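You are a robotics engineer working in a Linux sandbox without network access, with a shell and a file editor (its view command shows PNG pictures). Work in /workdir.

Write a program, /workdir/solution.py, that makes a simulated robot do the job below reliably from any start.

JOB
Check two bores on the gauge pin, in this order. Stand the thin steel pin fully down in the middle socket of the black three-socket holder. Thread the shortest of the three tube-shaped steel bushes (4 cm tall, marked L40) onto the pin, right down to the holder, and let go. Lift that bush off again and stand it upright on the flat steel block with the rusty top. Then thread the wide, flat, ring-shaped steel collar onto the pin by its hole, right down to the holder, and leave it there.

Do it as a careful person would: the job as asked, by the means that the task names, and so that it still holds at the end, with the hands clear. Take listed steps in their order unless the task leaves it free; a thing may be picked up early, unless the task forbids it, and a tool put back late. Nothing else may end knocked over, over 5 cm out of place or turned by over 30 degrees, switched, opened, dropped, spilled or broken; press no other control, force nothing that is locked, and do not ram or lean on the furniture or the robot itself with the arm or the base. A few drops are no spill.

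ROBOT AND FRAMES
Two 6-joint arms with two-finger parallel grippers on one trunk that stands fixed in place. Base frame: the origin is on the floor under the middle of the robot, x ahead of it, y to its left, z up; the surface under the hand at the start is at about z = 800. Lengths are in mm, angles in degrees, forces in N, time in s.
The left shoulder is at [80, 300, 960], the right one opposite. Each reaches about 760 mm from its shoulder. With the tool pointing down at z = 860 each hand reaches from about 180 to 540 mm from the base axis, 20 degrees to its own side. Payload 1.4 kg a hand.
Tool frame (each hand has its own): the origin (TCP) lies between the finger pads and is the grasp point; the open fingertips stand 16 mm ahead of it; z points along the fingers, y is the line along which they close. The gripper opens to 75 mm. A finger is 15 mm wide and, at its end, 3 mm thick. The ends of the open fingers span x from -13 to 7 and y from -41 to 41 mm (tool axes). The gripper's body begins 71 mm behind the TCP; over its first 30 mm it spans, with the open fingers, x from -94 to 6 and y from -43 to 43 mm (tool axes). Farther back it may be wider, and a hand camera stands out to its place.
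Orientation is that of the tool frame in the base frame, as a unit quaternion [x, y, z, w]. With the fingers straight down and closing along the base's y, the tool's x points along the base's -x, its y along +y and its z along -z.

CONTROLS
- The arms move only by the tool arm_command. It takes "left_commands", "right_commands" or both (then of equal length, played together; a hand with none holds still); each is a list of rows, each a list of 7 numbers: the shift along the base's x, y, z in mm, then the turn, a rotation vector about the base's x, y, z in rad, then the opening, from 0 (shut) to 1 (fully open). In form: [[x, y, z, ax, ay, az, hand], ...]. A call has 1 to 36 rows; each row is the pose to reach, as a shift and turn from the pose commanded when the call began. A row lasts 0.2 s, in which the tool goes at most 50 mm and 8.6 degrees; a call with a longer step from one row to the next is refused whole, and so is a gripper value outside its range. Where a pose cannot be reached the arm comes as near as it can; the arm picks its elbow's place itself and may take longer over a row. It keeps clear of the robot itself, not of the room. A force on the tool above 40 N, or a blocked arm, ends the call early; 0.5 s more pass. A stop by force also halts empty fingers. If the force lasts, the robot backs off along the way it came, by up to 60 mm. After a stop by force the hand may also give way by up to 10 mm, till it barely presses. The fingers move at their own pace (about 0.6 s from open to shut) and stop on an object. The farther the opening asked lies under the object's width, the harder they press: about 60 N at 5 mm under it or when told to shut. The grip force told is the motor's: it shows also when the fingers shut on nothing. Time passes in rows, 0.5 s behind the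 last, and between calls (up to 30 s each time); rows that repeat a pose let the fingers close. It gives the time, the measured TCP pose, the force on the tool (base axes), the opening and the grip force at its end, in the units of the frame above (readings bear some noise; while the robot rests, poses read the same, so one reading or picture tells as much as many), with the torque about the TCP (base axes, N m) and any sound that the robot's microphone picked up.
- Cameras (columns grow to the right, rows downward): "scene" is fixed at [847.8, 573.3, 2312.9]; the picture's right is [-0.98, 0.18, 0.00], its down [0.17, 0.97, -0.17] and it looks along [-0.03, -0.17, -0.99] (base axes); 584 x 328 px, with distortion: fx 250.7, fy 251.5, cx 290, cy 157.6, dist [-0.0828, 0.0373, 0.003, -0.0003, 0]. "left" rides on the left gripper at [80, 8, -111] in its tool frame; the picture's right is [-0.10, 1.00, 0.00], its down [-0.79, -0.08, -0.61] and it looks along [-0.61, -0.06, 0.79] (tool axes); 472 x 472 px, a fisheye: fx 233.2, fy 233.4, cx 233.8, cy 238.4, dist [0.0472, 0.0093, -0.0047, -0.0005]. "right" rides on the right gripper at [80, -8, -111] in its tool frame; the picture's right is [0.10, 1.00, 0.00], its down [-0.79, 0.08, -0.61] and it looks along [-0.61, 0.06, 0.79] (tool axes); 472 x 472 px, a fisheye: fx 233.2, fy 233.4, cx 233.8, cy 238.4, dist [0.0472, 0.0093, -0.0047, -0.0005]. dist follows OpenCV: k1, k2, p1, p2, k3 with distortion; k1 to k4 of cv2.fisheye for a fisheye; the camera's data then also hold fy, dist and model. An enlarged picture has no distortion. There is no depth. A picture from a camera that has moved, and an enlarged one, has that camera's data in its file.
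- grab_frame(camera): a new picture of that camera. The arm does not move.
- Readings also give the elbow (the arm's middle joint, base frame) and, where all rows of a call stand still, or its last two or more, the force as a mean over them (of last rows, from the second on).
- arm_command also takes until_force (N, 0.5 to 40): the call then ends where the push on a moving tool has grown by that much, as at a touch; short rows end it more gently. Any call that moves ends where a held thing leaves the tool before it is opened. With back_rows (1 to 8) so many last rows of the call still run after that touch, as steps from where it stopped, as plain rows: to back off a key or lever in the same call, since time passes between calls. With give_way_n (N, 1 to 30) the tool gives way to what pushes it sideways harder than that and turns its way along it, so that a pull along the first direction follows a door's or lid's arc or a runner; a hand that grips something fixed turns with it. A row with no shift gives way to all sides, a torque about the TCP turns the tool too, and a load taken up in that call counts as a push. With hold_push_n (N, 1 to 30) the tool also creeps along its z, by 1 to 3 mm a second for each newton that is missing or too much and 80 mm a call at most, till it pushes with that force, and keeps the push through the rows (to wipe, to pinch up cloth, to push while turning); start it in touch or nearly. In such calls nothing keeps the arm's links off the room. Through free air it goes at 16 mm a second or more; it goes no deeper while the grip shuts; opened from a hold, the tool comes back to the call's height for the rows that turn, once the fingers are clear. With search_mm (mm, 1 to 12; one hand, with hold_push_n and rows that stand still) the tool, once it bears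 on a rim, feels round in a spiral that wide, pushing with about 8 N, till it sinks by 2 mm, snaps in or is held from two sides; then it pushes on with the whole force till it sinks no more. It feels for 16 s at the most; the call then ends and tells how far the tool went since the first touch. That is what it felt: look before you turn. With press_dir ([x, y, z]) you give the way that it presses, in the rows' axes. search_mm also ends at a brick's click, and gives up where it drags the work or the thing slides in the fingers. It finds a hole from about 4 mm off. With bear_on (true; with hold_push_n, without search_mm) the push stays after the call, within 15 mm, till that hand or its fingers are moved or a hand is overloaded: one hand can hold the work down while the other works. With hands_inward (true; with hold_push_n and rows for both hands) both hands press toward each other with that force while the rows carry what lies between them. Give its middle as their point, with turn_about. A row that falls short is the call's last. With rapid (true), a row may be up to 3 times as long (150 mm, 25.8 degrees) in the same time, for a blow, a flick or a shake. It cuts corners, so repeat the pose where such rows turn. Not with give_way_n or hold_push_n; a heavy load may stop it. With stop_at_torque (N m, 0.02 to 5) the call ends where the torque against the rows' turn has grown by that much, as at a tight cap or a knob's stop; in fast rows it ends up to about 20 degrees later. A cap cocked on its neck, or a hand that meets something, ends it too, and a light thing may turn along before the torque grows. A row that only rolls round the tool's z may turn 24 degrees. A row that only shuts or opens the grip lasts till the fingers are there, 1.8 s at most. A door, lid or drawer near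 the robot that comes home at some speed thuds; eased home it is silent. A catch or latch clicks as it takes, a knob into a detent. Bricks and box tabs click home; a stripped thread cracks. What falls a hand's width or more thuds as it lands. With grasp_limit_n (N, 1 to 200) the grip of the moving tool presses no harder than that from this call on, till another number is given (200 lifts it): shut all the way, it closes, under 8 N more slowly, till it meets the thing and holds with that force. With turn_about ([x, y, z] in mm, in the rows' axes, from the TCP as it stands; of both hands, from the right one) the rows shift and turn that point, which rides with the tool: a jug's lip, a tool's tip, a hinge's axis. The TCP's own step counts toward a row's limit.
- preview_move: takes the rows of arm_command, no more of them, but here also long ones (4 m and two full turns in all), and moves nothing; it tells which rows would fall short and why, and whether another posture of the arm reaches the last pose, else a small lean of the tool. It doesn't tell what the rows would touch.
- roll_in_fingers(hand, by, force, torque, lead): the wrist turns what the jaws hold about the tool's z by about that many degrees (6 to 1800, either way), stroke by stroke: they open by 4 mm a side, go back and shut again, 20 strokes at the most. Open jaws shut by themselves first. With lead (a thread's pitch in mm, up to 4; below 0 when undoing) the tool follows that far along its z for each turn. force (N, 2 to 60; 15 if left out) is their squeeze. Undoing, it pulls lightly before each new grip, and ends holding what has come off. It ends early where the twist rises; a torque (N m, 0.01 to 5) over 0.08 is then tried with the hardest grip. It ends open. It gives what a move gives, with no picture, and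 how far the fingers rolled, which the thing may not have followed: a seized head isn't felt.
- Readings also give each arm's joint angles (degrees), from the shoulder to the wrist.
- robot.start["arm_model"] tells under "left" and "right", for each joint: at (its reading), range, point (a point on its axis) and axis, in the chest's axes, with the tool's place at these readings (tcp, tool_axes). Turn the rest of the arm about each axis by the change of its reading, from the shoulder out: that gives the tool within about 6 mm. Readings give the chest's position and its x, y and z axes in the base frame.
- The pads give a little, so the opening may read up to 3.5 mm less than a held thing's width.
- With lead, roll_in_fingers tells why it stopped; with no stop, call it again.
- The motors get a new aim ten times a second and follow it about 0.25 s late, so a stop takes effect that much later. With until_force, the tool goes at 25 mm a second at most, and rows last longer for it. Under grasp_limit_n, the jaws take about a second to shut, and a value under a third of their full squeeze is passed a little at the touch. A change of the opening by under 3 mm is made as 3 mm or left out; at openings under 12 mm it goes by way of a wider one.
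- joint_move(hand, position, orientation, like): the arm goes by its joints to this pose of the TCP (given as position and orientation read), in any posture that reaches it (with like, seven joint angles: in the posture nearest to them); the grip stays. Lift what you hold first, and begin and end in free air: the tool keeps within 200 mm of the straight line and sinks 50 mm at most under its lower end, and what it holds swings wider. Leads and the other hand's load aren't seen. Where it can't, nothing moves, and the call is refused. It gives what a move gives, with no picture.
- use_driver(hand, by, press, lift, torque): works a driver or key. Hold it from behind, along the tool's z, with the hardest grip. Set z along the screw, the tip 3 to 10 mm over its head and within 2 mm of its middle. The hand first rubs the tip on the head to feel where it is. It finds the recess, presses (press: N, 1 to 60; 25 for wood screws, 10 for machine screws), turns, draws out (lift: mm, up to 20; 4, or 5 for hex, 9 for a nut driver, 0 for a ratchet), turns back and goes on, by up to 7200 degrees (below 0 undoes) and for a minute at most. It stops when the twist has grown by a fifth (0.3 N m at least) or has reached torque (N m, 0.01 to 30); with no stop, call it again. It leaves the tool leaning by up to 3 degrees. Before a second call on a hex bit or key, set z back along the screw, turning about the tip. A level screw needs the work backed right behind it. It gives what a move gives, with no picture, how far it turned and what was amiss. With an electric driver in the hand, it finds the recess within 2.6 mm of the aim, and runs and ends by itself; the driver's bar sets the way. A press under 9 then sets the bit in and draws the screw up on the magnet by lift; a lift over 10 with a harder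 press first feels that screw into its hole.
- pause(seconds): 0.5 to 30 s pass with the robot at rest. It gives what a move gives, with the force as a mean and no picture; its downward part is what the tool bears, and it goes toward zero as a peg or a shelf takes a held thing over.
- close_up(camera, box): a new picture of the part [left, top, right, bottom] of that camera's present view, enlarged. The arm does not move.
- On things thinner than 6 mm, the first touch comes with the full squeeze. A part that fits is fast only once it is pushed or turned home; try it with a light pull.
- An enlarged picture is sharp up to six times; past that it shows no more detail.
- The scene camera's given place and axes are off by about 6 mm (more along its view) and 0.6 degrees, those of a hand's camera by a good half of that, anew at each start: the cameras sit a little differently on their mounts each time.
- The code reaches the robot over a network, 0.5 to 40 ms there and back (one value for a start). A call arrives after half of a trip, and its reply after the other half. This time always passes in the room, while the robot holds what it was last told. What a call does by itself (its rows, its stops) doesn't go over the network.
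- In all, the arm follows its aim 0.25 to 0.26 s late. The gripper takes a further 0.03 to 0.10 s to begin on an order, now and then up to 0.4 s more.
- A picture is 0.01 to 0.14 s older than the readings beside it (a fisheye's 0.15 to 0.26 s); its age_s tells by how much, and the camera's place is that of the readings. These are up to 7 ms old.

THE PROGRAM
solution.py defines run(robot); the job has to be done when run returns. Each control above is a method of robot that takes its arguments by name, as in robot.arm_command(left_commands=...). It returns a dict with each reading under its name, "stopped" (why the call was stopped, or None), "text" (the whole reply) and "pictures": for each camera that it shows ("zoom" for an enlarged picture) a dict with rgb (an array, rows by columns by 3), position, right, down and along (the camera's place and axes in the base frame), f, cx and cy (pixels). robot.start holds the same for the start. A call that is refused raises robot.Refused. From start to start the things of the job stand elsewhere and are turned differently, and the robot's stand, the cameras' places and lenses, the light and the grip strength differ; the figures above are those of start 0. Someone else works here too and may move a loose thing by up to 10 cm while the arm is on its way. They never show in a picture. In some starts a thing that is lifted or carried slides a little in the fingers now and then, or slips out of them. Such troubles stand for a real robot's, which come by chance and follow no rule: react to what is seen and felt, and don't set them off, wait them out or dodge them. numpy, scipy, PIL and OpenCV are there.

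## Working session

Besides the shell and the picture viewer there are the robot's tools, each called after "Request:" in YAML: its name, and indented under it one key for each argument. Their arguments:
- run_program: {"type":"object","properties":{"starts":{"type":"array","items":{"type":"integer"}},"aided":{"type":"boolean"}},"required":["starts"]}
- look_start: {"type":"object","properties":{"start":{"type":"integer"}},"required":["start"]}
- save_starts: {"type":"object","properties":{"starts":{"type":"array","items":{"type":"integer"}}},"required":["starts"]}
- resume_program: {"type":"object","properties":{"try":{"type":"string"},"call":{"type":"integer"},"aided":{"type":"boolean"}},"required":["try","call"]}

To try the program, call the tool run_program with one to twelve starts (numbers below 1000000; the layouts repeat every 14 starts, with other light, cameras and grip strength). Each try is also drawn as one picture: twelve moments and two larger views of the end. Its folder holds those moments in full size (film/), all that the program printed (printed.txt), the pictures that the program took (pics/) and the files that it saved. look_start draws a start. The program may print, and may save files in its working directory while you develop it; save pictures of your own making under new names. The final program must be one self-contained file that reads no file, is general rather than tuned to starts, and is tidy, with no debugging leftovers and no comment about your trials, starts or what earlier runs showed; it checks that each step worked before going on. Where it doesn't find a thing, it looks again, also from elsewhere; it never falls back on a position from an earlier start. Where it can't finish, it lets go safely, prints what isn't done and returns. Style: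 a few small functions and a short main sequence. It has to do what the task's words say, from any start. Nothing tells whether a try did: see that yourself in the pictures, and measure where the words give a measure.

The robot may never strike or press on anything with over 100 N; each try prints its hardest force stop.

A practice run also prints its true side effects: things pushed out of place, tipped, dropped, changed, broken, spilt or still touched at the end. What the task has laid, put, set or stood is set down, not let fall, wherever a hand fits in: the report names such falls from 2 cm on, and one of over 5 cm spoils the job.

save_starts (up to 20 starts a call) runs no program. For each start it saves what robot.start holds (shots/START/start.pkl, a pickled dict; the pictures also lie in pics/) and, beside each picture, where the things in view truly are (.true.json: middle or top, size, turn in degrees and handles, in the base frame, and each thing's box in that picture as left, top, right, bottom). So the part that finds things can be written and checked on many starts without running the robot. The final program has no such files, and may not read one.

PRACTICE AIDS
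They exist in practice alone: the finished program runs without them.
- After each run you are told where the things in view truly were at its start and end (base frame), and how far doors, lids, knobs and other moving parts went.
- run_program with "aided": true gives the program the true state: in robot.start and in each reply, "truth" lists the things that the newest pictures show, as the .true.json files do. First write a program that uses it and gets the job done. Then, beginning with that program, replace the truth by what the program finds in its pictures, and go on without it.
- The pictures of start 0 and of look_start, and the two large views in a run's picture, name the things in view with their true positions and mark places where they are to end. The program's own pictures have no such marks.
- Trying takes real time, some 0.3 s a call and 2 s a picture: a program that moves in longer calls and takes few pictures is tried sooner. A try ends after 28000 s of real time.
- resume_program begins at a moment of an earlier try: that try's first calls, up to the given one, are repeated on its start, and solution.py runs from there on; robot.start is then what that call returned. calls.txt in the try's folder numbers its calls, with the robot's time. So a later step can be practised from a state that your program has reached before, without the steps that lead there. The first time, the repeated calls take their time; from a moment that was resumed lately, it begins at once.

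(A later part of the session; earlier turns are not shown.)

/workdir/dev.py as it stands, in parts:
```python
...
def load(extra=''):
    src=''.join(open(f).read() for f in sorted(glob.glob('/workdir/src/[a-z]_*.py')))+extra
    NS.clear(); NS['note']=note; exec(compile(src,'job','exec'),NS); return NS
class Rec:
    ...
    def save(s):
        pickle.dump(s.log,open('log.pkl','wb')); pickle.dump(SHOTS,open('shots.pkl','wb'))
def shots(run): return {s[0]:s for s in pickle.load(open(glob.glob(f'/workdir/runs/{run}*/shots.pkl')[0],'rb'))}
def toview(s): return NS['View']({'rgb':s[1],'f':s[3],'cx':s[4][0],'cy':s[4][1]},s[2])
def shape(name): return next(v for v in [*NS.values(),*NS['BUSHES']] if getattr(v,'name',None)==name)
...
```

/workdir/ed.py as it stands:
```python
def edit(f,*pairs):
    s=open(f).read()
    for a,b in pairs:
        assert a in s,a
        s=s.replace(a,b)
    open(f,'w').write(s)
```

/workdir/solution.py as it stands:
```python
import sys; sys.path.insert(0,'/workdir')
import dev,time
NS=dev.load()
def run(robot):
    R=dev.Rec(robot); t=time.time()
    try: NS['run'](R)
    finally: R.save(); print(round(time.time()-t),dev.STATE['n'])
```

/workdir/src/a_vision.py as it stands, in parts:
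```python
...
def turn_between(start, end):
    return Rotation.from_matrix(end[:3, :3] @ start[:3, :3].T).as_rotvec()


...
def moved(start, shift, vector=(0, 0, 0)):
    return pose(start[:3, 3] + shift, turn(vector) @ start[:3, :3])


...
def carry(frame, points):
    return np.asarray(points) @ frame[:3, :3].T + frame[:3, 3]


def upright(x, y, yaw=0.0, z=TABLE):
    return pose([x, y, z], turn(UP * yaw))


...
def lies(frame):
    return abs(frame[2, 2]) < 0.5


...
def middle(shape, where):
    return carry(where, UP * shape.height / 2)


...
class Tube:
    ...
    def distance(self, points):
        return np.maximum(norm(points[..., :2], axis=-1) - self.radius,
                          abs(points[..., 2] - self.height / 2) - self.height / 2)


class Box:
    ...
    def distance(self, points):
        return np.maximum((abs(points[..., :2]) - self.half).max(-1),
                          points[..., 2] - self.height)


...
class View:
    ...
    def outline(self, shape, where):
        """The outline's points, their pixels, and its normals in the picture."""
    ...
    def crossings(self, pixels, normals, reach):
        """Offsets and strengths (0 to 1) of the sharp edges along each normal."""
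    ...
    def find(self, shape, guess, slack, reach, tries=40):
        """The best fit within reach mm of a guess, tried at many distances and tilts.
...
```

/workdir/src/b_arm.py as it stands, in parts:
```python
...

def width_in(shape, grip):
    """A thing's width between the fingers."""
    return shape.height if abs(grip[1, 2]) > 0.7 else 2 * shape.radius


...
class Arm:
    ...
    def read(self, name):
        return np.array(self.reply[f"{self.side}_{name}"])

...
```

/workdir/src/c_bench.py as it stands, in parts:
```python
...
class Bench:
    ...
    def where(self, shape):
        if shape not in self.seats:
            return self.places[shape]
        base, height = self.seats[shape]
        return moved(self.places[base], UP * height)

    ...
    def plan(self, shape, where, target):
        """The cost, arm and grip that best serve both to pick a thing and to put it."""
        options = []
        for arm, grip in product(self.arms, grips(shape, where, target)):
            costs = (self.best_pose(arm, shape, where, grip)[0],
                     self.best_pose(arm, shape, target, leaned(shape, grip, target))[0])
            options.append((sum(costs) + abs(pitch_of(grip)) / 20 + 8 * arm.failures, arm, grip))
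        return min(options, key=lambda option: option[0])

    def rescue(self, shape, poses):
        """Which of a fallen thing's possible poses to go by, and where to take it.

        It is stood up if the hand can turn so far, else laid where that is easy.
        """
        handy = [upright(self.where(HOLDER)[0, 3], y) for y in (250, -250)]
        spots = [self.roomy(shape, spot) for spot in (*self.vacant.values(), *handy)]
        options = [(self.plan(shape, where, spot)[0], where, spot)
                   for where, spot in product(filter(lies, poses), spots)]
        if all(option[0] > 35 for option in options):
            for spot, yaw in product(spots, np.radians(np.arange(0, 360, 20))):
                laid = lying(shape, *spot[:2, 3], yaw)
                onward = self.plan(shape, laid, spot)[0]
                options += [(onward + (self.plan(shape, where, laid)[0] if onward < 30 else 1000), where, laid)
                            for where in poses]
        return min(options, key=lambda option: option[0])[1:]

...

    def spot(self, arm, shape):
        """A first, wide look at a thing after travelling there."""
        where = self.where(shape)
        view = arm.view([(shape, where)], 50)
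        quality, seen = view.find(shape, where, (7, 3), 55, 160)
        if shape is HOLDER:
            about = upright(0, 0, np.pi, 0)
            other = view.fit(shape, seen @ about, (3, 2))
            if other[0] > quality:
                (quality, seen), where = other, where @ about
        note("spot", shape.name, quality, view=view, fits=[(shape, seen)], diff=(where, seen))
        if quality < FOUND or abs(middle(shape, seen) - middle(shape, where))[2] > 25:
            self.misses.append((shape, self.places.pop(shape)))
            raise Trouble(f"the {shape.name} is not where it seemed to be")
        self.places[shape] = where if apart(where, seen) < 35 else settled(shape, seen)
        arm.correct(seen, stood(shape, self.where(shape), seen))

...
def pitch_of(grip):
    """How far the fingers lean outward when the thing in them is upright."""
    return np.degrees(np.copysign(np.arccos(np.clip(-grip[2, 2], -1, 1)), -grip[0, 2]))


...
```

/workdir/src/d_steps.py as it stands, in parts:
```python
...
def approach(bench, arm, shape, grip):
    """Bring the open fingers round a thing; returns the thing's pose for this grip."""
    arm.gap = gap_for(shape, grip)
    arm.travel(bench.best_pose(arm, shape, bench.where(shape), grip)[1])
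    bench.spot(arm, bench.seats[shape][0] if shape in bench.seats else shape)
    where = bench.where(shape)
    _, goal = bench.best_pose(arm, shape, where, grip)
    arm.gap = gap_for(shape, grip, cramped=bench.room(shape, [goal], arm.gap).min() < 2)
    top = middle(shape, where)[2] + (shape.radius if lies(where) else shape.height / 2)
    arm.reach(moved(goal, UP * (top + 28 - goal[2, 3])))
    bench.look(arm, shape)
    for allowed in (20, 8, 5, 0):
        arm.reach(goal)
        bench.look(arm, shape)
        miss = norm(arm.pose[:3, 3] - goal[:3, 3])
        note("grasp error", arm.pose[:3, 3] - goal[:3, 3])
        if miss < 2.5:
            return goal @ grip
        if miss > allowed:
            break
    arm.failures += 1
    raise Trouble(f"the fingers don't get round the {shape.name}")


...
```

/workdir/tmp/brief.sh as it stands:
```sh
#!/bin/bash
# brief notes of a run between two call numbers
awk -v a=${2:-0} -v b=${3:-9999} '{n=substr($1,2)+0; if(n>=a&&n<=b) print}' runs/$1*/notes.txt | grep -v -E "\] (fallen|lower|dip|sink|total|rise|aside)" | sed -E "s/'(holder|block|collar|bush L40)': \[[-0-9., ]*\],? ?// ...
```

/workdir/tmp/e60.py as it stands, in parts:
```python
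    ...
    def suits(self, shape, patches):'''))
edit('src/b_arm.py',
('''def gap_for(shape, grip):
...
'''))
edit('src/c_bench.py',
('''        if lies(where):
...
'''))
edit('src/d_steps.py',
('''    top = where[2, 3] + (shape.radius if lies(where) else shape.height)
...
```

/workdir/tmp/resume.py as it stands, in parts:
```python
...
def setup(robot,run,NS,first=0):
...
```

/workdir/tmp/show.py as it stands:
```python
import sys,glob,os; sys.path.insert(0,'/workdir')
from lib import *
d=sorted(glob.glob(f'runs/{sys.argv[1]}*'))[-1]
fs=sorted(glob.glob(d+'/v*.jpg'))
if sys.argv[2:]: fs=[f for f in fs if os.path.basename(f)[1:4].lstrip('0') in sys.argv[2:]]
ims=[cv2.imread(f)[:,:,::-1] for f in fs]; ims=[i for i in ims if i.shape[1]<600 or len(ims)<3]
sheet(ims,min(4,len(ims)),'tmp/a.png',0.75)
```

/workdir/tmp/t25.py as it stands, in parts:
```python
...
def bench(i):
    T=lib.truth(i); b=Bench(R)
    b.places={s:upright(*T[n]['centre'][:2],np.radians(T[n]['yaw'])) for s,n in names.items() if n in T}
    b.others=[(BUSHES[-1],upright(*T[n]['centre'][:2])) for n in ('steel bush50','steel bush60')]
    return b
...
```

Request:
run_program:
  starts: [75,91,67]

```text
start 75: the program ran to its end; ended at 361 s after 286 calls; force stops 0; side effects: none; picture: runs/034_start75/film.png
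truly, at the start (base frame, mm): gauge pin middle [471.0, 229.0, 830.0], turned 108.0 degrees; middle pin socket top [380.0, 46.0, 806.0], turned -90.0 degrees; steel bush middle [456.0, -27.0, 820.0], turned 50.0 degrees; front middle pallet nest top [1423.0, 815.0, 820.0], turned -90.0 degrees; flat steel block middle [483.0, 77.0, 817.0], turned -44.0 degrees; steel collar middle [404.0, -105.0, 811.0], turned 5.0 degrees; steel bush middle [565.0, -259.0, 830.0], turned -84.0 degrees; flanged stub middle [565.0, 216.0, 822.0], turned -90.0 degrees; field meter middle [600.0, -389.0, 821.0], turned -90.0 degrees; steel bush middle [600.0, -179.0, 825.0], turned -92.0 degrees; pin holder middle [380.0, 46.0, 815.0], turned -90.0 degrees; wire brush middle [690.0, -274.0, 820.0], turned -88.0 degrees; demagnetiser switch middle [739.0, -394.0, 836.0], turned to -22.0 degrees (shut -22.0, open 22.0); tare key middle [653.0, 34.0, 850.0], slid to -0.0 (shut 0.0, open 2.0); grease tin middle [690.0, -79.0, 817.0], turned -90.0 degrees; parts scale middle [783.0, 106.0, 834.0], turned -90.0 degrees
truly, at the end (base frame, mm): gauge pin middle [373.0, 51.0, 836.0], turned 90.0 degrees; middle pin socket top [373.0, 50.0, 806.0], turned -90.0 degrees; steel bush middle [484.0, 77.0, 855.0], turned 76.0 degrees; front middle pallet nest top [1423.0, 815.0, 820.0], turned -90.0 degrees; flat steel block middle [483.0, 77.0, 817.0], turned -44.0 degrees; steel collar middle [372.0, 51.0, 841.0], turned 64.0 degrees; steel bush middle [565.0, -259.0, 830.0], turned -84.0 degrees; field meter middle [600.0, -389.0, 821.0], turned -90.0 degrees; pin holder middle [373.0, 50.0, 815.0], turned -90.0 degrees; flanged stub middle [565.0, 216.0, 822.0], turned -90.0 degrees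; gauge zero button middle [481.0, -702.0, 1093.0], slid to -0.0 (shut 0.0, open 4.0); gauge probe middle [515.0, -720.0, 1055.0], slid to 0.0 (shut 0.0, open 105.0); gauge on button middle [481.0, -738.0, 1093.0], slid to -0.0 (shut 0.0, open 4.0)
truly, parts that move: demagnetiser switch turns from -22 (shut) to 22 (open) degrees: -22 at the start, -22 to -22 on the way, -22 at the end; tare key slides from 0 (shut) to 2 (open) mm: -0 at the start, -0 to -0 on the way, -0 at the end; gauge probe slides from 0 (shut) to 105 (open) mm: 0 at the start, 0 to 0 on the way, 0 at the end; field meter on key slides from 0 (shut) to 2 (open) mm: -0 at the start, -0 to -0 on the way, -0 at the end; gauge zero button slides from 0 (shut) to 4 (open) mm: -0 at the start, -0 to -0 on the way, -0 at the end; gauge on button slides from 0 (shut) to 4 (open) mm: -0 at the start, -0 to -0 on the way, -0 at the end
Trouble: the left arm was stopped: stopped in row 7 (left hand): the held thing left the tool; the commanded pose is now the measured one
Trouble: the right arm was stopped: stopped in row 9 (right hand): the held thing left the tool; the commanded pose is now the measured one
Done.
745 286

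start 91: the program ran to its end; ended at 336 s after 271 calls; force stops 0; side effects: none; picture: runs/034_start91/film.png
truly, at the start (base frame, mm): gauge pin middle [555.0, 142.0, 830.0], turned 12.0 degrees; middle pin socket top [430.0, 45.0, 806.0], turned -90.0 degrees; steel bush middle [584.0, -115.0, 820.0], turned -169.0 degrees; front middle pallet nest top [1473.0, 865.0, 820.0], turned -90.0 degrees; flat steel block middle [562.0, -17.0, 817.0], turned 91.0 degrees; steel collar middle [403.0, -188.0, 811.0], turned 89.0 degrees; steel bush middle [615.0, -260.0, 830.0], turned -84.0 degrees; field meter on key middle [599.0, -428.0, 841.0], slid to -0.0 (shut 0.0, open 2.0); flanged stub middle [615.0, 215.0, 822.0], turned -90.0 degrees; pin holder middle [430.0, 45.0, 815.0], turned -90.0 degrees; field meter middle [650.0, -390.0, 821.0], turned -90.0 degrees; steel bush middle [650.0, -180.0, 825.0], turned -92.0 degrees; wire brush middle [740.0, -275.0, 820.0], turned -88.0 degrees; demagnetiser switch middle [789.0, -344.0, 836.0], turned to -22.0 degrees (shut -22.0, open 22.0); tare key middle [703.0, 33.0, 850.0], slid to -0.0 (shut 0.0, open 2.0); grease tin middle [740.0, -80.0, 817.0], turned -90.0 degrees
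truly, at the end (base frame, mm): gauge pin middle [425.0, 45.0, 836.0], turned -4.0 degrees; middle pin socket top [425.0, 46.0, 806.0], turned -91.0 degrees; steel bush middle [565.0, -16.0, 855.0], turned 166.0 degrees; front middle pallet nest top [1473.0, 865.0, 820.0], turned -90.0 degrees; flat steel block middle [562.0, -17.0, 817.0], turned 91.0 degrees; steel collar middle [426.0, 44.0, 841.0], turned 158.0 degrees; field meter on key middle [599.0, -428.0, 841.0], slid to -0.0 (shut 0.0, open 2.0); pin holder middle [425.0, 46.0, 815.0], turned -91.0 degrees; steel bush middle [615.0, -260.0, 830.0], turned -84.0 degrees; gauge on button middle [531.0, -688.0, 1093.0], slid to -0.0 (shut 0.0, open 4.0); gauge probe middle [565.0, -670.0, 1055.0], slid to 0.0 (shut 0.0, open 105.0); field meter middle [650.0, -390.0, 821.0], turned -90.0 degrees; flanged stub middle [615.0, 215.0, 822.0], turned -90.0 degrees
truly, parts that move: field meter on key slides from 0 (shut) to 2 (open) mm: -0 at the start, -0 to -0 on the way, -0 at the end; demagnetiser switch turns from -22 (shut) to 22 (open) degrees: -22 at the start, -22 to -22 on the way, -22 at the end; tare key slides from 0 (shut) to 2 (open) mm: -0 at the start, -0 to -0 on the way, -0 at the end; gauge probe slides from 0 (shut) to 105 (open) mm: 0 at the start, 0 to 0 on the way, 0 at the end; gauge on button slides from 0 (shut) to 4 (open) mm: -0 at the start, -0 to -0 on the way, -0 at the end
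Trouble: this bush is one of the longer two
Done.
684 271

start 67: the program ran to its end; ended at 318 s after 252 calls; force stops 0; side effects: none; picture: runs/034_start67/film.png
truly, at the start (base frame, mm): gauge pin middle [448.0, 149.0, 830.0], turned -108.0 degrees; middle pin socket top [430.0, -34.0, 806.0], turned -90.0 degrees; steel bush middle [489.0, -189.0, 820.0], turned -4.0 degrees; front middle pallet nest top [1473.0, 865.0, 820.0], turned -90.0 degrees; flat steel block middle [543.0, -38.0, 817.0], turned 44.0 degrees; steel collar middle [376.0, -192.0, 811.0], turned -73.0 degrees; steel bush middle [615.0, -339.0, 830.0], turned -84.0 degrees; steel bush middle [650.0, -259.0, 825.0], turned -92.0 degrees; pin holder middle [430.0, -34.0, 815.0], turned -90.0 degrees; flanged stub middle [615.0, 136.0, 822.0], turned -90.0 degrees; field meter on key middle [599.0, -507.0, 841.0], slid to -0.0 (shut 0.0, open 2.0); field meter middle [650.0, -469.0, 821.0], turned -90.0 degrees; wire brush middle [740.0, -354.0, 820.0], turned -88.0 degrees; grease tin middle [740.0, -159.0, 817.0], turned -90.0 degrees; demagnetiser switch middle [789.0, -344.0, 836.0], turned to -22.0 degrees (shut -22.0, open 22.0); tare key middle [703.0, -46.0, 850.0], slid to -0.0 (shut 0.0, open 2.0)
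truly, at the end (base frame, mm): gauge pin middle [420.0, -28.0, 836.0], turned -131.0 degrees; middle pin socket top [420.0, -28.0, 806.0], turned -89.0 degrees; steel bush middle [544.0, -37.0, 855.0], turned 15.0 degrees; front middle pallet nest top [1473.0, 865.0, 820.0], turned -90.0 degrees; flat steel block middle [543.0, -38.0, 817.0], turned 43.0 degrees; steel collar middle [425.0, -27.0, 841.0], turned -53.0 degrees; steel bush middle [615.0, -339.0, 830.0], turned -84.0 degrees; gauge on button middle [531.0, -688.0, 1093.0], slid to -0.0 (shut 0.0, open 4.0); gauge probe middle [565.0, -670.0, 1055.0], slid to 0.0 (shut 0.0, open 105.0)
truly, parts that move: field meter on key slides from 0 (shut) to 2 (open) mm: -0 at the start, -0 to -0 on the way, -0 at the end; demagnetiser switch turns from -22 (shut) to 22 (open) degrees: -22 at the start, -22 to -22 on the way, -22 at the end; tare key slides from 0 (shut) to 2 (open) mm: -0 at the start, -0 to -0 on the way, -0 at the end; gauge probe slides from 0 (shut) to 105 (open) mm: 0 at the start, 0 to 0 on the way, 0 at the end; gauge lever turns from 0 (shut) to 70 (open) degrees: 0 at the start, 0 to 0 on the way, 0 at the end; gauge on button slides from 0 (shut) to 4 (open) mm: -0 at the start, -0 to -0 on the way, -0 at the end
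Trouble: lost sight of the collar
Done.
658 252
```

```bash
cd /workdir && bash tmp/brief.sh 034_start75 | grep -E "plan|TROUBLE|round|survey|seat" ; echo; bash tmp/brief.sh 034_start67 | grep -B4 -A3 -E "TROUBLE"; echo; bash tmp/brief.sh 033_start75 | grep -E "plan|TROUBLE|survey" | head -8; echo;  bash tmp/brief.sh 033_start91 | grep -E "plan|TROUBLE|survey"; echo; bash tmp/brief.sh 030_start67 | grep -E "plan|TROUBLE|survey"; ls tmp/wrapper*; sed -n 95,108p runs/033_start75/calls.txt | cut -c1-150
```

```text
[14 12s] survey {'pin': [483.0, 241.0], }
[14 12s] plan pin left 2.09 pitch 15.00 [394. 61. 806.] False
[27 37s] TROUBLE the left arm was stopped: stopped in row 7 (left hand): the held thing left the tool
[40 48s] survey {'pin': [476.0, 240.0], }
[40 48s] plan pin left 1.94 pitch 10.00 [394. 61. 806.] False
[97 114s] seat pin 0.63 d[-1.3 0.7 1.8] r[ 0.7 0.4 -0.7]
[105 121s] survey {}
[105 121s] plan bush L40 right 2.70 pitch 25.00 [388. 64. 830.] False
[151 177s] seat bush L40 0.73 d[-0.8 -0.2 -0.2] r[ 0.3 -0.3 0.2]
[159 185s] survey {}
[159 185s] plan bush L40 left 3.45 pitch 20.00 [496. 89. 835.] False
[204 244s] seat bush L40 0.68 d[ 0.9 0.3 -0.1] r[0.1 0.1 0.1]
[212 252s] survey {}
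[212 252s] plan collar right 2.63 pitch 20.00 [387. 65. 830.] False
[225 281s] TROUBLE the right arm was stopped: stopped in row 9 (right hand): the held thing left the tool
[238 293s] survey {}
[238 293s] plan collar right 2.88 pitch 20.00 [387. 65. 830.] False
[277 348s] seat collar 0.73 d[-0.5 0.9 -1. ] r[0.4 0.1 0. ]

[185 215s] plan collar right 3.10 pitch 15.00 [408. -14. 830.] False
[188 229s] spot collar 0.65 d[-6.4 6.4 5.2] r[0.5 0.5 2.4]
[193 235s] wider collar 0.18 0.17 d[-0.9 0. 0.8] r[-0. 0.5 0. ]
[193 235s] lost collar 0.18 d[ 0.4 0.6 -0.4] r[ 0.4 0.3 -0. ]
[193 235s] TROUBLE lost sight of the collar
[206 249s] survey {}
[206 249s] plan collar right 3.05 pitch 15.00 [408. -14. 830.] False
[209 266s] spot collar 0.67 d[ 2.5 -20.1 -6.1] r[-1.5 4.7 -3.6]

[14 12s] survey {'pin': [483.0, 241.0], }
[14 12s] plan pin left 2.09 pitch 15.00 [394. 61. 806.] False
[83 90s] survey {}
[83 90s] plan bush L40 right 2.61 pitch 25.00 [383. 68. 830.] False
[97 115s] TROUBLE the right arm was stopped: stopped in row 11 (right hand): the held thing left the tool
[110 127s] survey {'bush L40': [453.0, 34.0, 'lying'], }
[110 127s] plan bush L40 left 121.75 pitch -90.00 [448. 220. 820.] True
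[110 127s] TROUBLE no hand gets at the bush L40

[16 13s] survey {'pin': [555.0, 141.0], }
[16 13s] plan pin left 2.93 pitch 30.00 [430. 47. 806.] False
[83 90s] survey {}
[83 90s] plan bush L40 right 4.23 pitch 45.00 [426. 49. 830.] False
[97 114s] TROUBLE this bush is one of the longer two
[112 128s] survey {}
[112 128s] plan bush L40 right 4.83 pitch 40.00 [426. 49. 830.] False
[130 164s] TROUBLE the right arm was stopped: stopped in row 11 (right hand): the held thing left the tool
[145 177s] survey {}
[145 177s] plan bush L40 right 3.74 pitch 30.00 [420. 53. 830.] False
[161 212s] TROUBLE the right arm was stopped: stopped in row 11 (right hand): the held thing left the tool
[176 225s] survey {'bush L40': [525.0, 40.0, 'lying'], }
[176 225s] plan bush L40 left 18.56 pitch -50.00 [535. 120. 800.] False
[212 303s] plan bush L40 left 2.58 pitch 25.00 [416. 54. 830.] False
[278 376s] survey {}
[278 376s] plan bush L40 right 4.00 pitch 40.00 [562. -19. 835.] False
[333 451s] survey {}
[333 451s] plan collar right 3.24 pitch 20.00 [412. 50. 830.] False

[14 12s] survey {'pin': [435.0, 162.0], }
[14 12s] plan pin left 1.86 pitch 10.00 [418. -18. 806.] False
[73 78s] TROUBLE the pin doesn't go down its socket
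[110 111s] TROUBLE the pin doesn't go down its socket
[156 155s] survey {}
[156 155s] plan bush L40 right 2.06 pitch 15.00 [410. -10. 830.] False
[176 187s] TROUBLE the right arm was stopped: stopped in row 11 (right hand): the held thing left the tool
[189 198s] survey {'bush L40': [507.0, -144.0, 'lying'], }
[189 198s] plan bush L40 right 10.25 pitch -50.00 [ 490. -180. 800.] False
[203 228s] TROUBLE the right arm was stopped: stopped in row 7 (right hand): the held thing left the tool
[217 242s] survey {'bush L40': [493.0, -152.0, 'lying'], }
[217 242s] plan bush L40 right 10.52 pitch -50.00 [ 490. -180. 800.] False
[249 301s] plan bush L40 right 2.27 pitch 15.00 [410. -10. 830.] False
[295 352s] survey {}
[295 352s] plan bush L40 left 4.03 pitch 40.00 [530. -23. 835.] False
[348 421s] survey {}
[348 421s] plan collar right 3.15 pitch 15.00 [405. -6. 830.] False
[358 444s] TROUBLE the right arm was stopped: stopped in row 10 (right hand): the held thing left the tool
[371 456s] survey {}
[371 456s] plan collar right 3.08 pitch 10.00 [405. -6. 830.] False
[378 474s] TROUBLE lost sight of the collar
[390 486s] survey {}
[390 486s] plan collar right 3.44 pitch 10.00 [405. -6. 830.] False
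tmp/wrapper.py
tmp/wrapper_drop.py
tmp/wrapper_pin.py
95 111.0 s close_up
96 112.2 s arm_command
97 114.9 s arm_command
98 115.9 s pause
99 116.8 s arm_command
100 117.8 s pause
101 119.1 s arm_command
102 120.0 s arm_command
103 121.1 s arm_command
104 122.1 s pause
105 126.0 s arm_command
106 127.0 s pause
107 127.0 s close_up
108 127.1 s close_up
```

```bash
cd /workdir && cat > tmp/wrapper_res.py <<'E'
import sys; sys.path.insert(0,'/workdir'); sys.path.insert(0,'/workdir/tmp')
import dev,time,resume,numpy as np
NS=dev.load()
CASES={75:('033_start75',76,(471,229),(456,-27)),91:('033_start91',76,(555,142),(584,-115)),67:('030_start67',149,(448,149),(489,-189))}
def run(robot):
    key=int(open('/workdir/tmp/case.txt').read()); run,first,pin,bush=CASES[key]
    R,b=resume.setup(robot,run,NS,first); t=time.time(); before=b.before
    b.seats[NS['PIN']]=(NS['HOLDER'],6); b.vacant={NS['PIN']:NS['upright'](*pin),NS['BUSH']:NS['upright'](*bush)}
    def act(b,*a):
        b.before=before; NS['transfer'](b,*a)
    try:
        print(NS['persist'](b,act,*NS['STEPS'][1][1:])); NS['persist'](b,NS['finish'])
    finally: R.save(); print(round(time.time()-t),dev.STATE['n'])
E
cp tmp/wrapper_res.py solution.py; echo 75 > tmp/case.txt; grep -n "close_up" runs/033_start75/calls.txt | sed -n 1,200p | awk '{print $1}' | tr '\n' ' ' | cut -c1-600; echo; python - <<'E'
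import pickle,glob
for r in ('033_start75','033_start91','030_start67'):
    log=pickle.load(open(f'/workdir/runs/{r}/log.pkl','rb')); print(r,[i for i,l in enumerate(log) if l[1].get('camera')=='scene'][:30])
E
```

```text
3:3 6:6 11:11 12:12 13:13 14:14 17:17 22:22 25:25 28:28 31:31 32:32 33:33 35:35 37:37 39:39 41:41 43:43 45:45 47:47 49:49 51:51 53:53 55:55 57:57 59:59 61:61 63:63 65:65 67:67 69:69 71:71 75:75 80:80 81:81 82:82 83:83 86:86 91:91 94:94 95:95 107:107 108:108 109:109 110:110 121:121 122:122 123:123 124:124 135:135 136:136 137:137 138:138 147:147 148:148 149:149 150:150 159:159 160:160 161:161 162:162 165:165 168:168 171:171 174:174 179:179 183:183 193:193 194:194 195:195 196:196 199:199 202:202 212:212 213:213 214:214 215:215 218:218 221:221 224:224 227:227 232:232 235:235 238:238 241:241 244:24

033_start75 [11, 12, 13, 14, 80, 81, 82, 83, 107, 108, 109, 110, 121, 122, 123, 124, 135, 136, 137, 138, 147, 148, 149, 150, 159, 160, 161, 162, 193, 194]
033_start91 [11, 12, 13, 14, 15, 16, 78, 79, 80, 81, 82, 83, 107, 108, 109, 110, 111, 112, 140, 141, 142, 143, 144, 145, 171, 172, 173, 174, 175, 176]
030_start67 [11, 12, 13, 14, 153, 154, 155, 156, 186, 187, 188, 189, 214, 215, 216, 217, 292, 293, 294, 295, 345, 346, 347, 348, 368, 369, 370, 371, 387, 388]
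```

Request:
resume_program:
  try: "033_start75"
  call: 100

```text
start 75: the program ran to its end; ended at 1194 s after 477 calls; force stops 0; side effects: bush tipped; bush on the floor; picture: runs/035_start75/film.png
truly, at the start (base frame, mm): gauge pin middle [471.0, 229.0, 830.0], turned 108.0 degrees; middle pin socket top [380.0, 46.0, 806.0], turned -90.0 degrees; steel bush middle [456.0, -27.0, 820.0], turned 50.0 degrees; front middle pallet nest top [1423.0, 815.0, 820.0], turned -90.0 degrees; flat steel block middle [483.0, 77.0, 817.0], turned -44.0 degrees; steel collar middle [404.0, -105.0, 811.0], turned 5.0 degrees; steel bush middle [565.0, -259.0, 830.0], turned -84.0 degrees; flanged stub middle [565.0, 216.0, 822.0], turned -90.0 degrees; field meter middle [600.0, -389.0, 821.0], turned -90.0 degrees; steel bush middle [600.0, -179.0, 825.0], turned -92.0 degrees; pin holder middle [380.0, 46.0, 815.0], turned -90.0 degrees; wire brush middle [690.0, -274.0, 820.0], turned -88.0 degrees; demagnetiser switch middle [739.0, -394.0, 836.0], turned to -22.0 degrees (shut -22.0, open 22.0); tare key middle [653.0, 34.0, 850.0], slid to -0.0 (shut 0.0, open 2.0); grease tin middle [690.0, -79.0, 817.0], turned -90.0 degrees; parts scale middle [783.0, 106.0, 834.0], turned -90.0 degrees
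truly, at the end (base frame, mm): gauge pin middle [365.0, 54.0, 836.0], turned 80.0 degrees; middle pin socket top [365.0, 54.0, 806.0], turned -93.0 degrees; steel bush middle [296.0, -458.0, 20.0], turned -54.0 degrees; front middle pallet nest top [1423.0, 815.0, 820.0], turned -90.0 degrees; flat steel block middle [483.0, 77.0, 817.0], turned -44.0 degrees; steel collar middle [404.0, -105.0, 811.0], turned 5.0 degrees; steel bush middle [565.0, -259.0, 830.0], turned -84.0 degrees; pin holder middle [365.0, 54.0, 815.0], turned -93.0 degrees; field meter middle [600.0, -389.0, 821.0], turned -90.0 degrees; flanged stub middle [565.0, 216.0, 822.0], turned -90.0 degrees; gauge zero button middle [481.0, -702.0, 1093.0], slid to -0.0 (shut 0.0, open 4.0); gauge probe middle [515.0, -720.0, 1055.0], slid to 0.0 (shut 0.0, open 105.0); gauge on button middle [481.0, -738.0, 1093.0], slid to -0.0 (shut 0.0, open 4.0)
truly, parts that move: demagnetiser switch turns from -22 (shut) to 22 (open) degrees: -22 at the start, -22 to -22 on the way, -22 at the end; tare key slides from 0 (shut) to 2 (open) mm: -0 at the start, -0 to -0 on the way, -0 at the end; gauge probe slides from 0 (shut) to 105 (open) mm: 0 at the start, 0 to 0 on the way, 0 at the end; field meter on key slides from 0 (shut) to 2 (open) mm: -0 at the start, -0 to -0 on the way, -0 at the end; gauge zero button slides from 0 (shut) to 4 (open) mm: -0 at the start, -0 to -0 on the way, -0 at the end; gauge on button slides from 0 (shut) to 4 (open) mm: -0 at the start, -0 to -0 on the way, -0 at the end
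Trouble: the bush L40 is not where it seemed to be
Trouble: lost sight of the bush L40
Trouble: this bush is one of the longer two
Trouble: this bush is one of the longer two
Trouble: the left arm was stopped: stopped in row 4 (left hand): the held thing left the tool; the commanded pose is now the measured one
Trouble: the right arm was stopped: stopped in row 10 (right hand): the held thing left the tool; the commanded pose is now the measured one
Trouble: the bush L40 is not where it seemed to be
Trouble: the bush L40 is not where it seemed to be
Trouble: the bush L40 is not where it seemed to be
Trouble: the bush L40 is not where it seemed to be
False
2170 477
```

```bash
cd /workdir && bash tmp/brief.sh 035_start75 0 330
```

```text
[19 135s] survey {'bush L40': [453.0, 34.0, 'lying'], }
[22 148s] round left 0 10 1.01 0.59 [6.57 2.37] d[-23.8 -20.1 -1.8] r[-1. 2.4 -4.2]
[24 154s] plan bush L40 left 20.91 pitch -90.00 [388. 235. 820.] True
[27 178s] spot bush L40 0.53 d[42.9 10.1 28.3] r[-2.4 -0.8 -6.4]
[27 178s] TROUBLE the bush L40 is not where it seemed to be
[40 191s] survey {'bush L40': [452.0, 34.0, 'lying'], }
[43 205s] round left 0 10 1.01 0.60 [6.52 2.1 ] d[-24.3 -20.2 -1.7] r[-4.5 5.9 -4.1]
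[45 211s] plan bush L40 left 21.01 pitch -90.00 [388. 235. 820.] True
[48 242s] spot bush L40 0.47 d[23.1 45.5 16.4] r[ 0.2 3.6 -2. ]
[53 248s] wider bush L40 0.46 0.47 d[ 5.1 7.2 -12.6] r[-1.8 -0.1 -1. ]
[53 248s] look [0.46] d[0.1 5.5 0.6] r[ 0.4 0.4 -0.1]
[58 255s] wider bush L40 0.47 0.48 d[-7.8 -8.3 8.4] r[5.6 0.4 0.9]
[58 255s] look [0.47] d[-1.1 -1. -0.7] r[-0.6 -0.6 -0.3]
[58 255s] grasp error [ 1.35 -2.23 13.57]
[63 260s] wider bush L40 0.35 0.37 d[-1.1 -1.4 3.8] r[ 0.9 -2. -1.9]
[63 260s] lost bush L40 0.35 d[-10.2 -8.5 0.4] r[ 0.5 1.5 -3.4]
[63 260s] TROUBLE lost sight of the bush L40
[75 274s] survey {}
[78 291s] round right 0 30 3.00 0.77 [9.77 1.69] d[-11.8 -7.2 5.7] r[ 1.4 1.2 -5. ]
[80 297s] plan bush L40 right 3.72 pitch 40.00 [381. 69. 830.] False
[83 304s] spot bush L40 0.77 d[-13. -5.8 7.3] r[1.6 1.5 1.9]
[88 310s] look [0.84] d[-0.2 -3.4 0.6] r[-0.2 -0. -0.5]
[91 312s] look [0.81] d[-0. 0.1 -0.6] r[0.1 0.1 0. ]
[91 312s] grasp error [ 0.59 -0.08 0.48]
[92 312s] lengths [0.8 0.88 0.76]
[92 312s] TROUBLE this bush is one of the longer two
[105 326s] survey {}
[108 344s] round right 0 20 2.03 0.75 [1.45 1.91] d[-13.4 -0.2 17.2] r[ 1.5 1.1 -1.1]
[111 351s] round right 1.80 10 1.15 0.64 [1.21 1.25] d[-11.6 -3.1 18.5] r[1.3 0.2 0.3]
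[115 362s] round right -1.80 10 1.15 0.59 [1.07 1.01] d[-14.6 -3.8 16.7] r[-0.2 0.7 -2.2]
[122 379s] round left 1.80 50 6.01 0.52 [1.9 1.78] d[-9.2 -5. 18.6] r[ 0.3 -0.3 -1.3]
[126 385s] round left -1.80 50 6.01 0.55 [1.93 1.86] d[-10.7 -4.5 20.8] r[0.6 0.4 2. ]
[129 396s] plan bush L40 right 2.89 pitch 30.00 [381. 69. 830.] False
[132 402s] spot bush L40 0.75 d[-12.2 0.3 17.2] r[ 1.6 1. -0.8]
[137 407s] look [0.79] d[ 0.2 -2.6 0.6] r[-0.1 -0.1 -0. ]
[140 410s] look [0.79] d[-0. -0.1 -0.6] r[ 0. 0.2 -0.7]
[140 410s] grasp error [-0.04 -0.42 0.82]
[141 410s] lengths [0.83 0.8 0.91]
[141 410s] TROUBLE this bush is one of the longer two
[153 422s] survey {'bush L40': [453.0, 35.0, 'lying']}
[156 441s] round left 0 10 1.01 0.57 [6.54 2.23] d[-24.4 -20.4 -1.8] r[ 0.1 1.5 -4.1]
[158 447s] plan bush L40 left 20.78 pitch -90.00 [388. 235. 820.] True
[161 482s] spot bush L40 0.50 d[-4.7 -1.5 13.2] r[-2.1 6.8 -2.3]
[164 485s] wider bush L40 0.46 0.48 d[ 1.1 -0.1 -2.2] r[-1.2 -0.4 -0.9]
[164 485s] look [0.46] d[-6.3 -1.3 7.8] r[-0.3 -0. 0. ]
[169 491s] wider bush L40 0.45 0.50 d[-0.4 2.7 -0.7] r[7.4 0.7 5.3]
[169 491s] look [0.46] d[-2.1 -3.1 -1.4] r[-1.8 -0.7 -0.8]
[169 491s] grasp error [2.76 1.77 2.62]
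[174 496s] wider bush L40 0.45 0.49 d[-5.2 -6.9 7.9] r[-3. 4.7 1.4]
[174 496s] look [0.45] d[-1.1 0.4 -0.4] r[0.1 0.1 0.5]
[174 496s] grasp error [ 1.57 -0.75 1.86]
[178 500s] wider bush L40 0.46 0.46 d[ 0.1 -0.2 0.1] r[-0.2 -0.2 -0.3]
[178 500s] look [0.45] d[-0.8 0.7 -0.1] r[0. 0. 0.]
[178 500s] grasp error [ 0.88 -1.07 0.69]
[179 502s] width 39.7
[183 507s] grip 0.41 d[14.6 13.3 -6.8] r[-10.2 0.6 -5.1]
[191 518s] TROUBLE the left arm was stopped: stopped in row 4 (left hand): the held thing left the tool
[205 531s] survey {}
[208 545s] survey {}
[211 558s] round left 0 0 0.00 0.55 [1.1 1.23] d[-0.7 -3.8 -3.2] r[-0.7 1.2 -0. ]
[214 565s] round left 1.80 0 0.37 0.67 [1.07 4.09] d[ 0.9 -4.3 -3.2] r[0.6 1.2 0.1]
[217 574s] plan bush L40 right 13.02 pitch -130.00 [ 388. -275. 820.] True
[220 608s] spot bush L40 0.83 d[-0.6 -3.6 0.6] r[0.5 2.3 1.8]
[225 614s] look [0.93] d[ 0.8 -1. 1.1] r[-0.1 0. 2.2]
[230 618s] look [0.86] d[ 0.8 0.2 -0.7] r[-0.1 0.1 -3. ]
[230 618s] grasp error [-0.69 -0.16 0.01]
[231 620s] width 38.9
[236 632s] grip 0.88 d[0.6 0.3 0.4] r[-0.4 -3.1 0.7]
[255 659s] plan bush L40 right 12.11 pitch -50.00 [ 385. -255. 800.] False
[258 664s] spot bush L40 0.81 d[-0.4 -1. -3.3] r[ 0.7 -3.9 0.7]
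[263 670s] look [0.85] d[-1.9 -0.1 0.3] r[-0. -0. -0.1]
[266 673s] look [0.84] d[-1.4 -0.5 -0.4] r[-0.2 1. 0.1]
[266 673s] grasp error [ 1.47 0.06 -0.26]
[267 674s] width 38.6
[268 677s] TROUBLE the right arm was stopped: stopped in row 10 (right hand): the held thing left the tool
[282 689s] survey {}
[285 703s] survey {}
[288 717s] round left 0 40 4.91 0.26 [ 7.85 12.65] d[10.3 -9.9 3.9] r[-1. 4.5 6.8]
[291 723s] round left 1.80 40 4.00 0.25 [2.53 2.75] d[-24.7 -59.1 6.8] r[-0.5 -5.4 -1.8]
[295 729s] round left -1.80 40 4.00 0.24 [5.32 6.17] d[-35.2 -55.8 6.5] r[-5.2 2.5 -6.9]
[300 742s] round right 0 50 7.42 0.24 [26.37 12.16] d[-11.4 -1. 15. ] r[1.7 0.5 2.2]
[303 748s] round right 1.80 50 5.02 0.25 [2.39 7.4 ] d[-34.5 5.5 -31.9] r[ 1.5 5.7 -4.3]
[308 754s] round right -1.80 50 5.02 0.26 [ 2.23 13.92] d[ 0.1 61.2 7.4] r[ 4.4 6.2 10.1]
[310 762s] plan bush L40 left 45.84 pitch 45.00 [379. 68. 830.] False
[313 770s] spot bush L40 0.24 d[ -0.5 -22.2 3.6] r[-0.4 4.5 -0.1]
[313 770s] TROUBLE the bush L40 is not where it seemed to be
[325 783s] survey {}
[328 796s] survey {}
```

```bash
cd /workdir && python tmp/show.py 035_start75 22 27 48 53 161 164 178 183 214 220 236 266 && ls runs/035_start75/film | head -20
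```

```text
00_0s.png
01_47s.png
02_70s.png
03_115s.png
04_147s.png
05_271s.png
06_343s.png
07_507s.png
08_639s.png
09_890s.png
10_1061s.png
11_1194s.png
```

View /workdir/tmp/a.png

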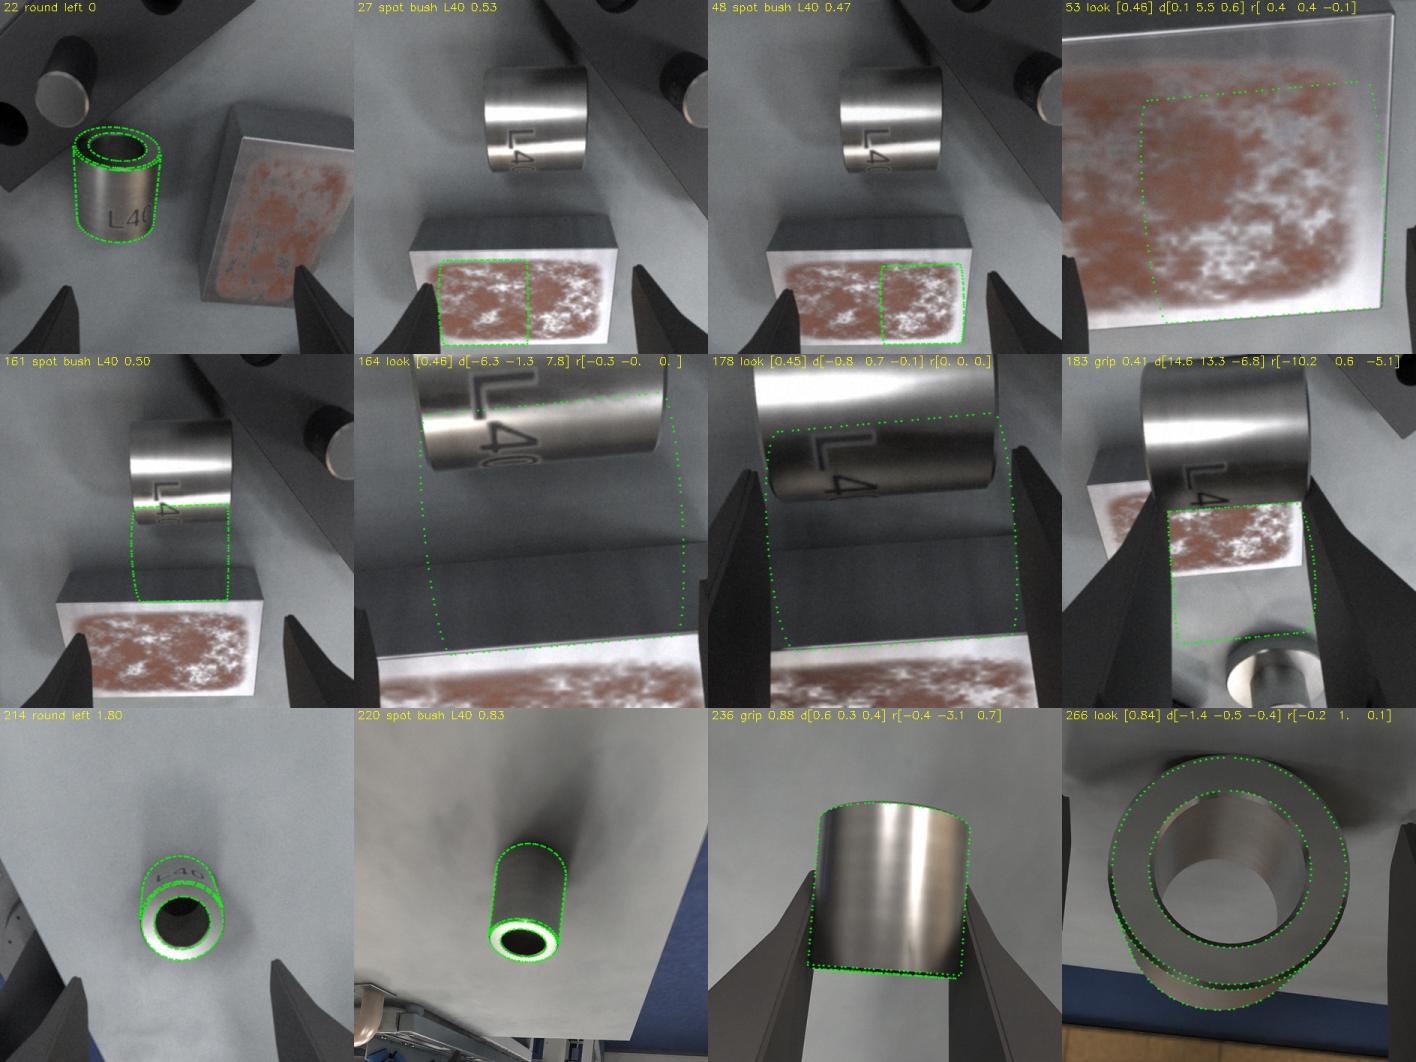

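```bash
cd /workdir && cat > tmp/t61.py <<'E'
import sys; sys.path.insert(0,'/workdir')
import dev,lib
globals().update(dev.load()); dev.NS['note']=lambda *a,**k:None
S=dev.shots('035_start75'); ims=[]
for n,px in ((27,(243,158)),(48,(243,158)),(161,(241,158))):
    s=S[n]; v=dev.toview(s); g=s[6][0]
    c=middle(BUSH,g); ray=v.camera[:3,:3]@np.r_[(np.array(px)-v.centre)/v.f,1]
    t=v.eye+ray*(c[2]-v.eye[2])/ray[2]
    q,w=v.find(BUSH,moved(g,t-c),(7,3),8,80)
    print(n,round(q,2),(w-g)[:3,3].round(),np.degrees(turn_between(g,w)).round(),v.noise)
    _,pix,nor=v.outline(BUSH,w); off,st=v.crossings(pix,nor,3); m=(st*np.exp(-.5*(off/.7)**2)).max(1)
    im=cv2.resize(v.rgb.astype(np.uint8),None,fx=2,fy=2,interpolation=cv2.INTER_CUBIC)
    for (a,b),k in zip(pix*2+.5,m): cv2.circle(im,(int(a),int(b)),1,(int(255*(1-k)),int(255*k),0),-1)
    ims.append(im[120:560,280:700])
cv2.imwrite('tmp/a.png',np.hstack(ims)[:,:,::-1])
E
python tmp/t61.py
```

```text
27 0.58 [-26. -22.  -0.] [-0. -0. -4.] 2.110352
48 0.55 [-27. -22.  -0.] [ 0.  0. -4.] 2.0808349
161 0.55 [-26. -23.  -0.] [-0. -0. -4.] 2.080295
```

View /workdir/tmp/a.png

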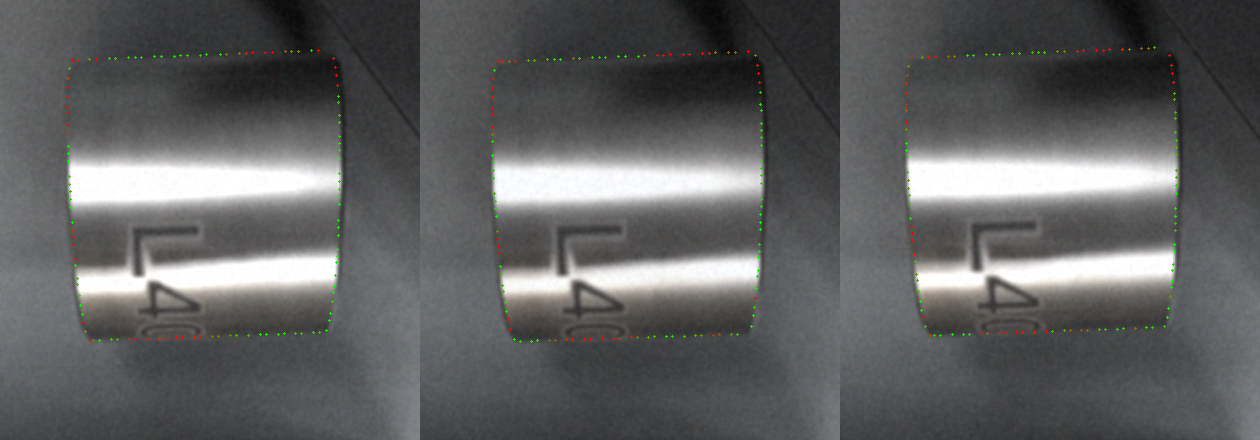

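```bash
cd /workdir && python - <<'E'
import sys; sys.path.insert(0,'/workdir')
from ed import edit
edit('src/c_bench.py',
('''            options.append((sum(costs) + abs(pitch_of(grip)) / 20 + 8 * arm.failures, arm, grip))
''','''            blind = 40 * by_ends(grip)  # the camera then sees neither of the tube's faces
            options.append((sum(costs) + abs(pitch_of(grip)) / 20 + blind + 8 * arm.failures, arm, grip))
'''),
('''upright(self.where(HOLDER)[0, 3], y)''','''upright(self.where(HOLDER)[0, 3] + 40, y)'''))
edit('src/b_arm.py',
('''def width_in(shape, grip):
    """A thing's width between the fingers."""
    return shape.height if abs(grip[1, 2]) > 0.7 else 2 * shape.radius
''','''def by_ends(grip):
    return abs(grip[1, 2]) > 0.7


def width_in(shape, grip):
    """A thing's width between the fingers."""
    return shape.height if by_ends(grip) else 2 * shape.radius
'''))
edit('tmp/wrapper_res.py',('''    def act(b,*a):
''','''    b.misses=[(NS['BUSH'],NS['upright'](*p)) for p in {75:[(577,-258),(611,-171)],91:[(615,-260),(650,-180)],67:[(605,-325),(640,-245)]}[key]]*4
    def act(b,*a):
'''))
E
export OMP_NUM_THREADS=1 OPENBLAS_NUM_THREADS=1; for k in 0 1; do (python tmp/t59.py inv $k; timeout 400 python tmp/t59.py wedge $k) > tmp/o$k.txt & done; wait; cat tmp/o[01].txt | sort -n
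```

```text
0 [418.  20.] l -90e c 47 r 13 > l -50  c  9 r 65 32
0 [461.  31.] l -90e c 45 r 21 > l -50  c  9 r 65 34
0 [465.  39.] l -90e c 45 r 22 > l -50  c  9 r 65 36
0 [485.   2.] r-135  c 15 r 24 > r -50  c 12 r 56 18
1 [458. -21.] r-135  c 10 r 19 > r -50  c 12 r  6 19
1 [474. -62.] r -90e c 45 r 18 > r -50  c  9 r 34 36
1 [497. -11.] r -50  c 11 r  8 1
1 [501. -27.] r -90e c 46 r 11 > r -50  c  9 r 34 38
2 [431. -63.] r -90  c 31 r  3 > r -50  c 10 r 18 34
2 [474. -60.] r -90e c 46 r 10 > r -50  c 10 r 24 39
2 [495. -52.] r -50  c 11 r 14 1
2 [545. -68.] r-135  c 15 r 22 > r -50  c 14 r 20 17
3 [ 683. -133.] r -90e c124 r 15 > r -50  c 10 r 93 30
3 [645. -31.] r-130  c 71 r 20 > r -50  c 18 r 43 24
3 [671. -52.] r -45  c 55 r  3 32
3 [694. -48.] l -90e c201 r  5 > l -50  c 10 r 57 28
4 [ 366. -154.] r -90  c  6 r 10 > r -50  c  9 r 65 50
4 [ 410. -190.] l-135  c 11 r 13 > l -50  c  9 r 18 18
4 [ 418. -101.] l -50  c 10 r 13 1
4 [412. -77.] l -50  c 19 r  6 1
5 [425. -51.] r -50  c 14 r  3 2
5 [432. -63.] r -90e c 47 r 12 > r -50  c 10 r 50 41
5 [456. -27.] r-135  c 11 r 18 > r -50  c 12 r  6 22
5 [499.  -4.] l -90e c 47 r 17 > l -50  c  9 r 64 53
6 [ 517. -123.] r -60  c 10 r  3 > r -50  c 10 r 69 32
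6 [ 522. -112.] r -75  c 39 r  1 > r -50  c 10 r 69 38
6 [597. -36.] r-135  c 16 r 19 > r -50  c 15 r  6 15
6 [669. -98.] r -75  c224 r 20 > r -50  c 10 r 69 42
7 [ 584. -100.] r -90e c 62 r  3 > r -50  c 12 r  9 46
7 [ 584. -115.] r-135  c 22 r 18 > r -50  c 11 r 23 15
7 [519. -98.] r -50  c 13 r  6 1
7 [569. -97.] r -90e c 53 r  5 > r -50  c 12 r  9 37
8 [551.  18.] r-135  c 71 r 13 > r -50  c 18 r 24 14
8 [560.  87.] l -90e c 50 r 19 > l -50  c 10 r 59 29
9 [ 597. -149.] r -50  c 11 r 12 1
9 [514.  38.] l -50  c 13 r  9 1
9 [516. -88.] r-135  c 25 r 32 > r -50  c 13 r  6 15
9 [608.   0.] l -45  c 14 r  6 2
10 [439.  -8.] l-135  c 12 r 14 > l -50  c 10 r 14 15
11 [ 425. -172.] r -50  c 14 r  5 2
11 [ 432. -169.] r -75  c  8 r  5 > r -50  c 10 r 49 44
11 [ 489. -189.] r-135  c 16 r 28 > r -50  c 13 r 10 20
11 [480. -92.] r -50  c 28 r  2 2
12 [522. -75.] r-135  c 15 r 26 > r -50  c 14 r  7 15
13 [497. -87.] r-135  c 24 r 20 > r -50  c 13 r  6 16
```

```bash
cd /workdir && python - <<'E'
import sys; sys.path.insert(0,'/workdir')
from ed import edit
edit('src/c_bench.py',
('''upright(self.where(HOLDER)[0, 3] + 40, y)''','''upright(max(430, self.where(HOLDER)[0, 3]), y)'''),
('''    def spot(self, arm, shape):''','''    def landmark(self, shape):
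        """What is easiest to make out at a thing: its base, a box that it lies against, or itself."""
        if shape in self.seats:
            return self.seats[shape][0]
        where = self.where(shape)
        for other, at in self.places.items() if lies(where) else ():
            if isinstance(other, Box) and other.distance(carry(inv(at), middle(shape, where))) < 50:
                return other
        return shape

    def spot(self, arm, shape):'''))
edit('src/d_steps.py',
('''bench.seats[shape][0] if shape in bench.seats else shape)''','''bench.landmark(shape))'''))
E
echo 75 > tmp/case.txt
```

```text
(no output)
```

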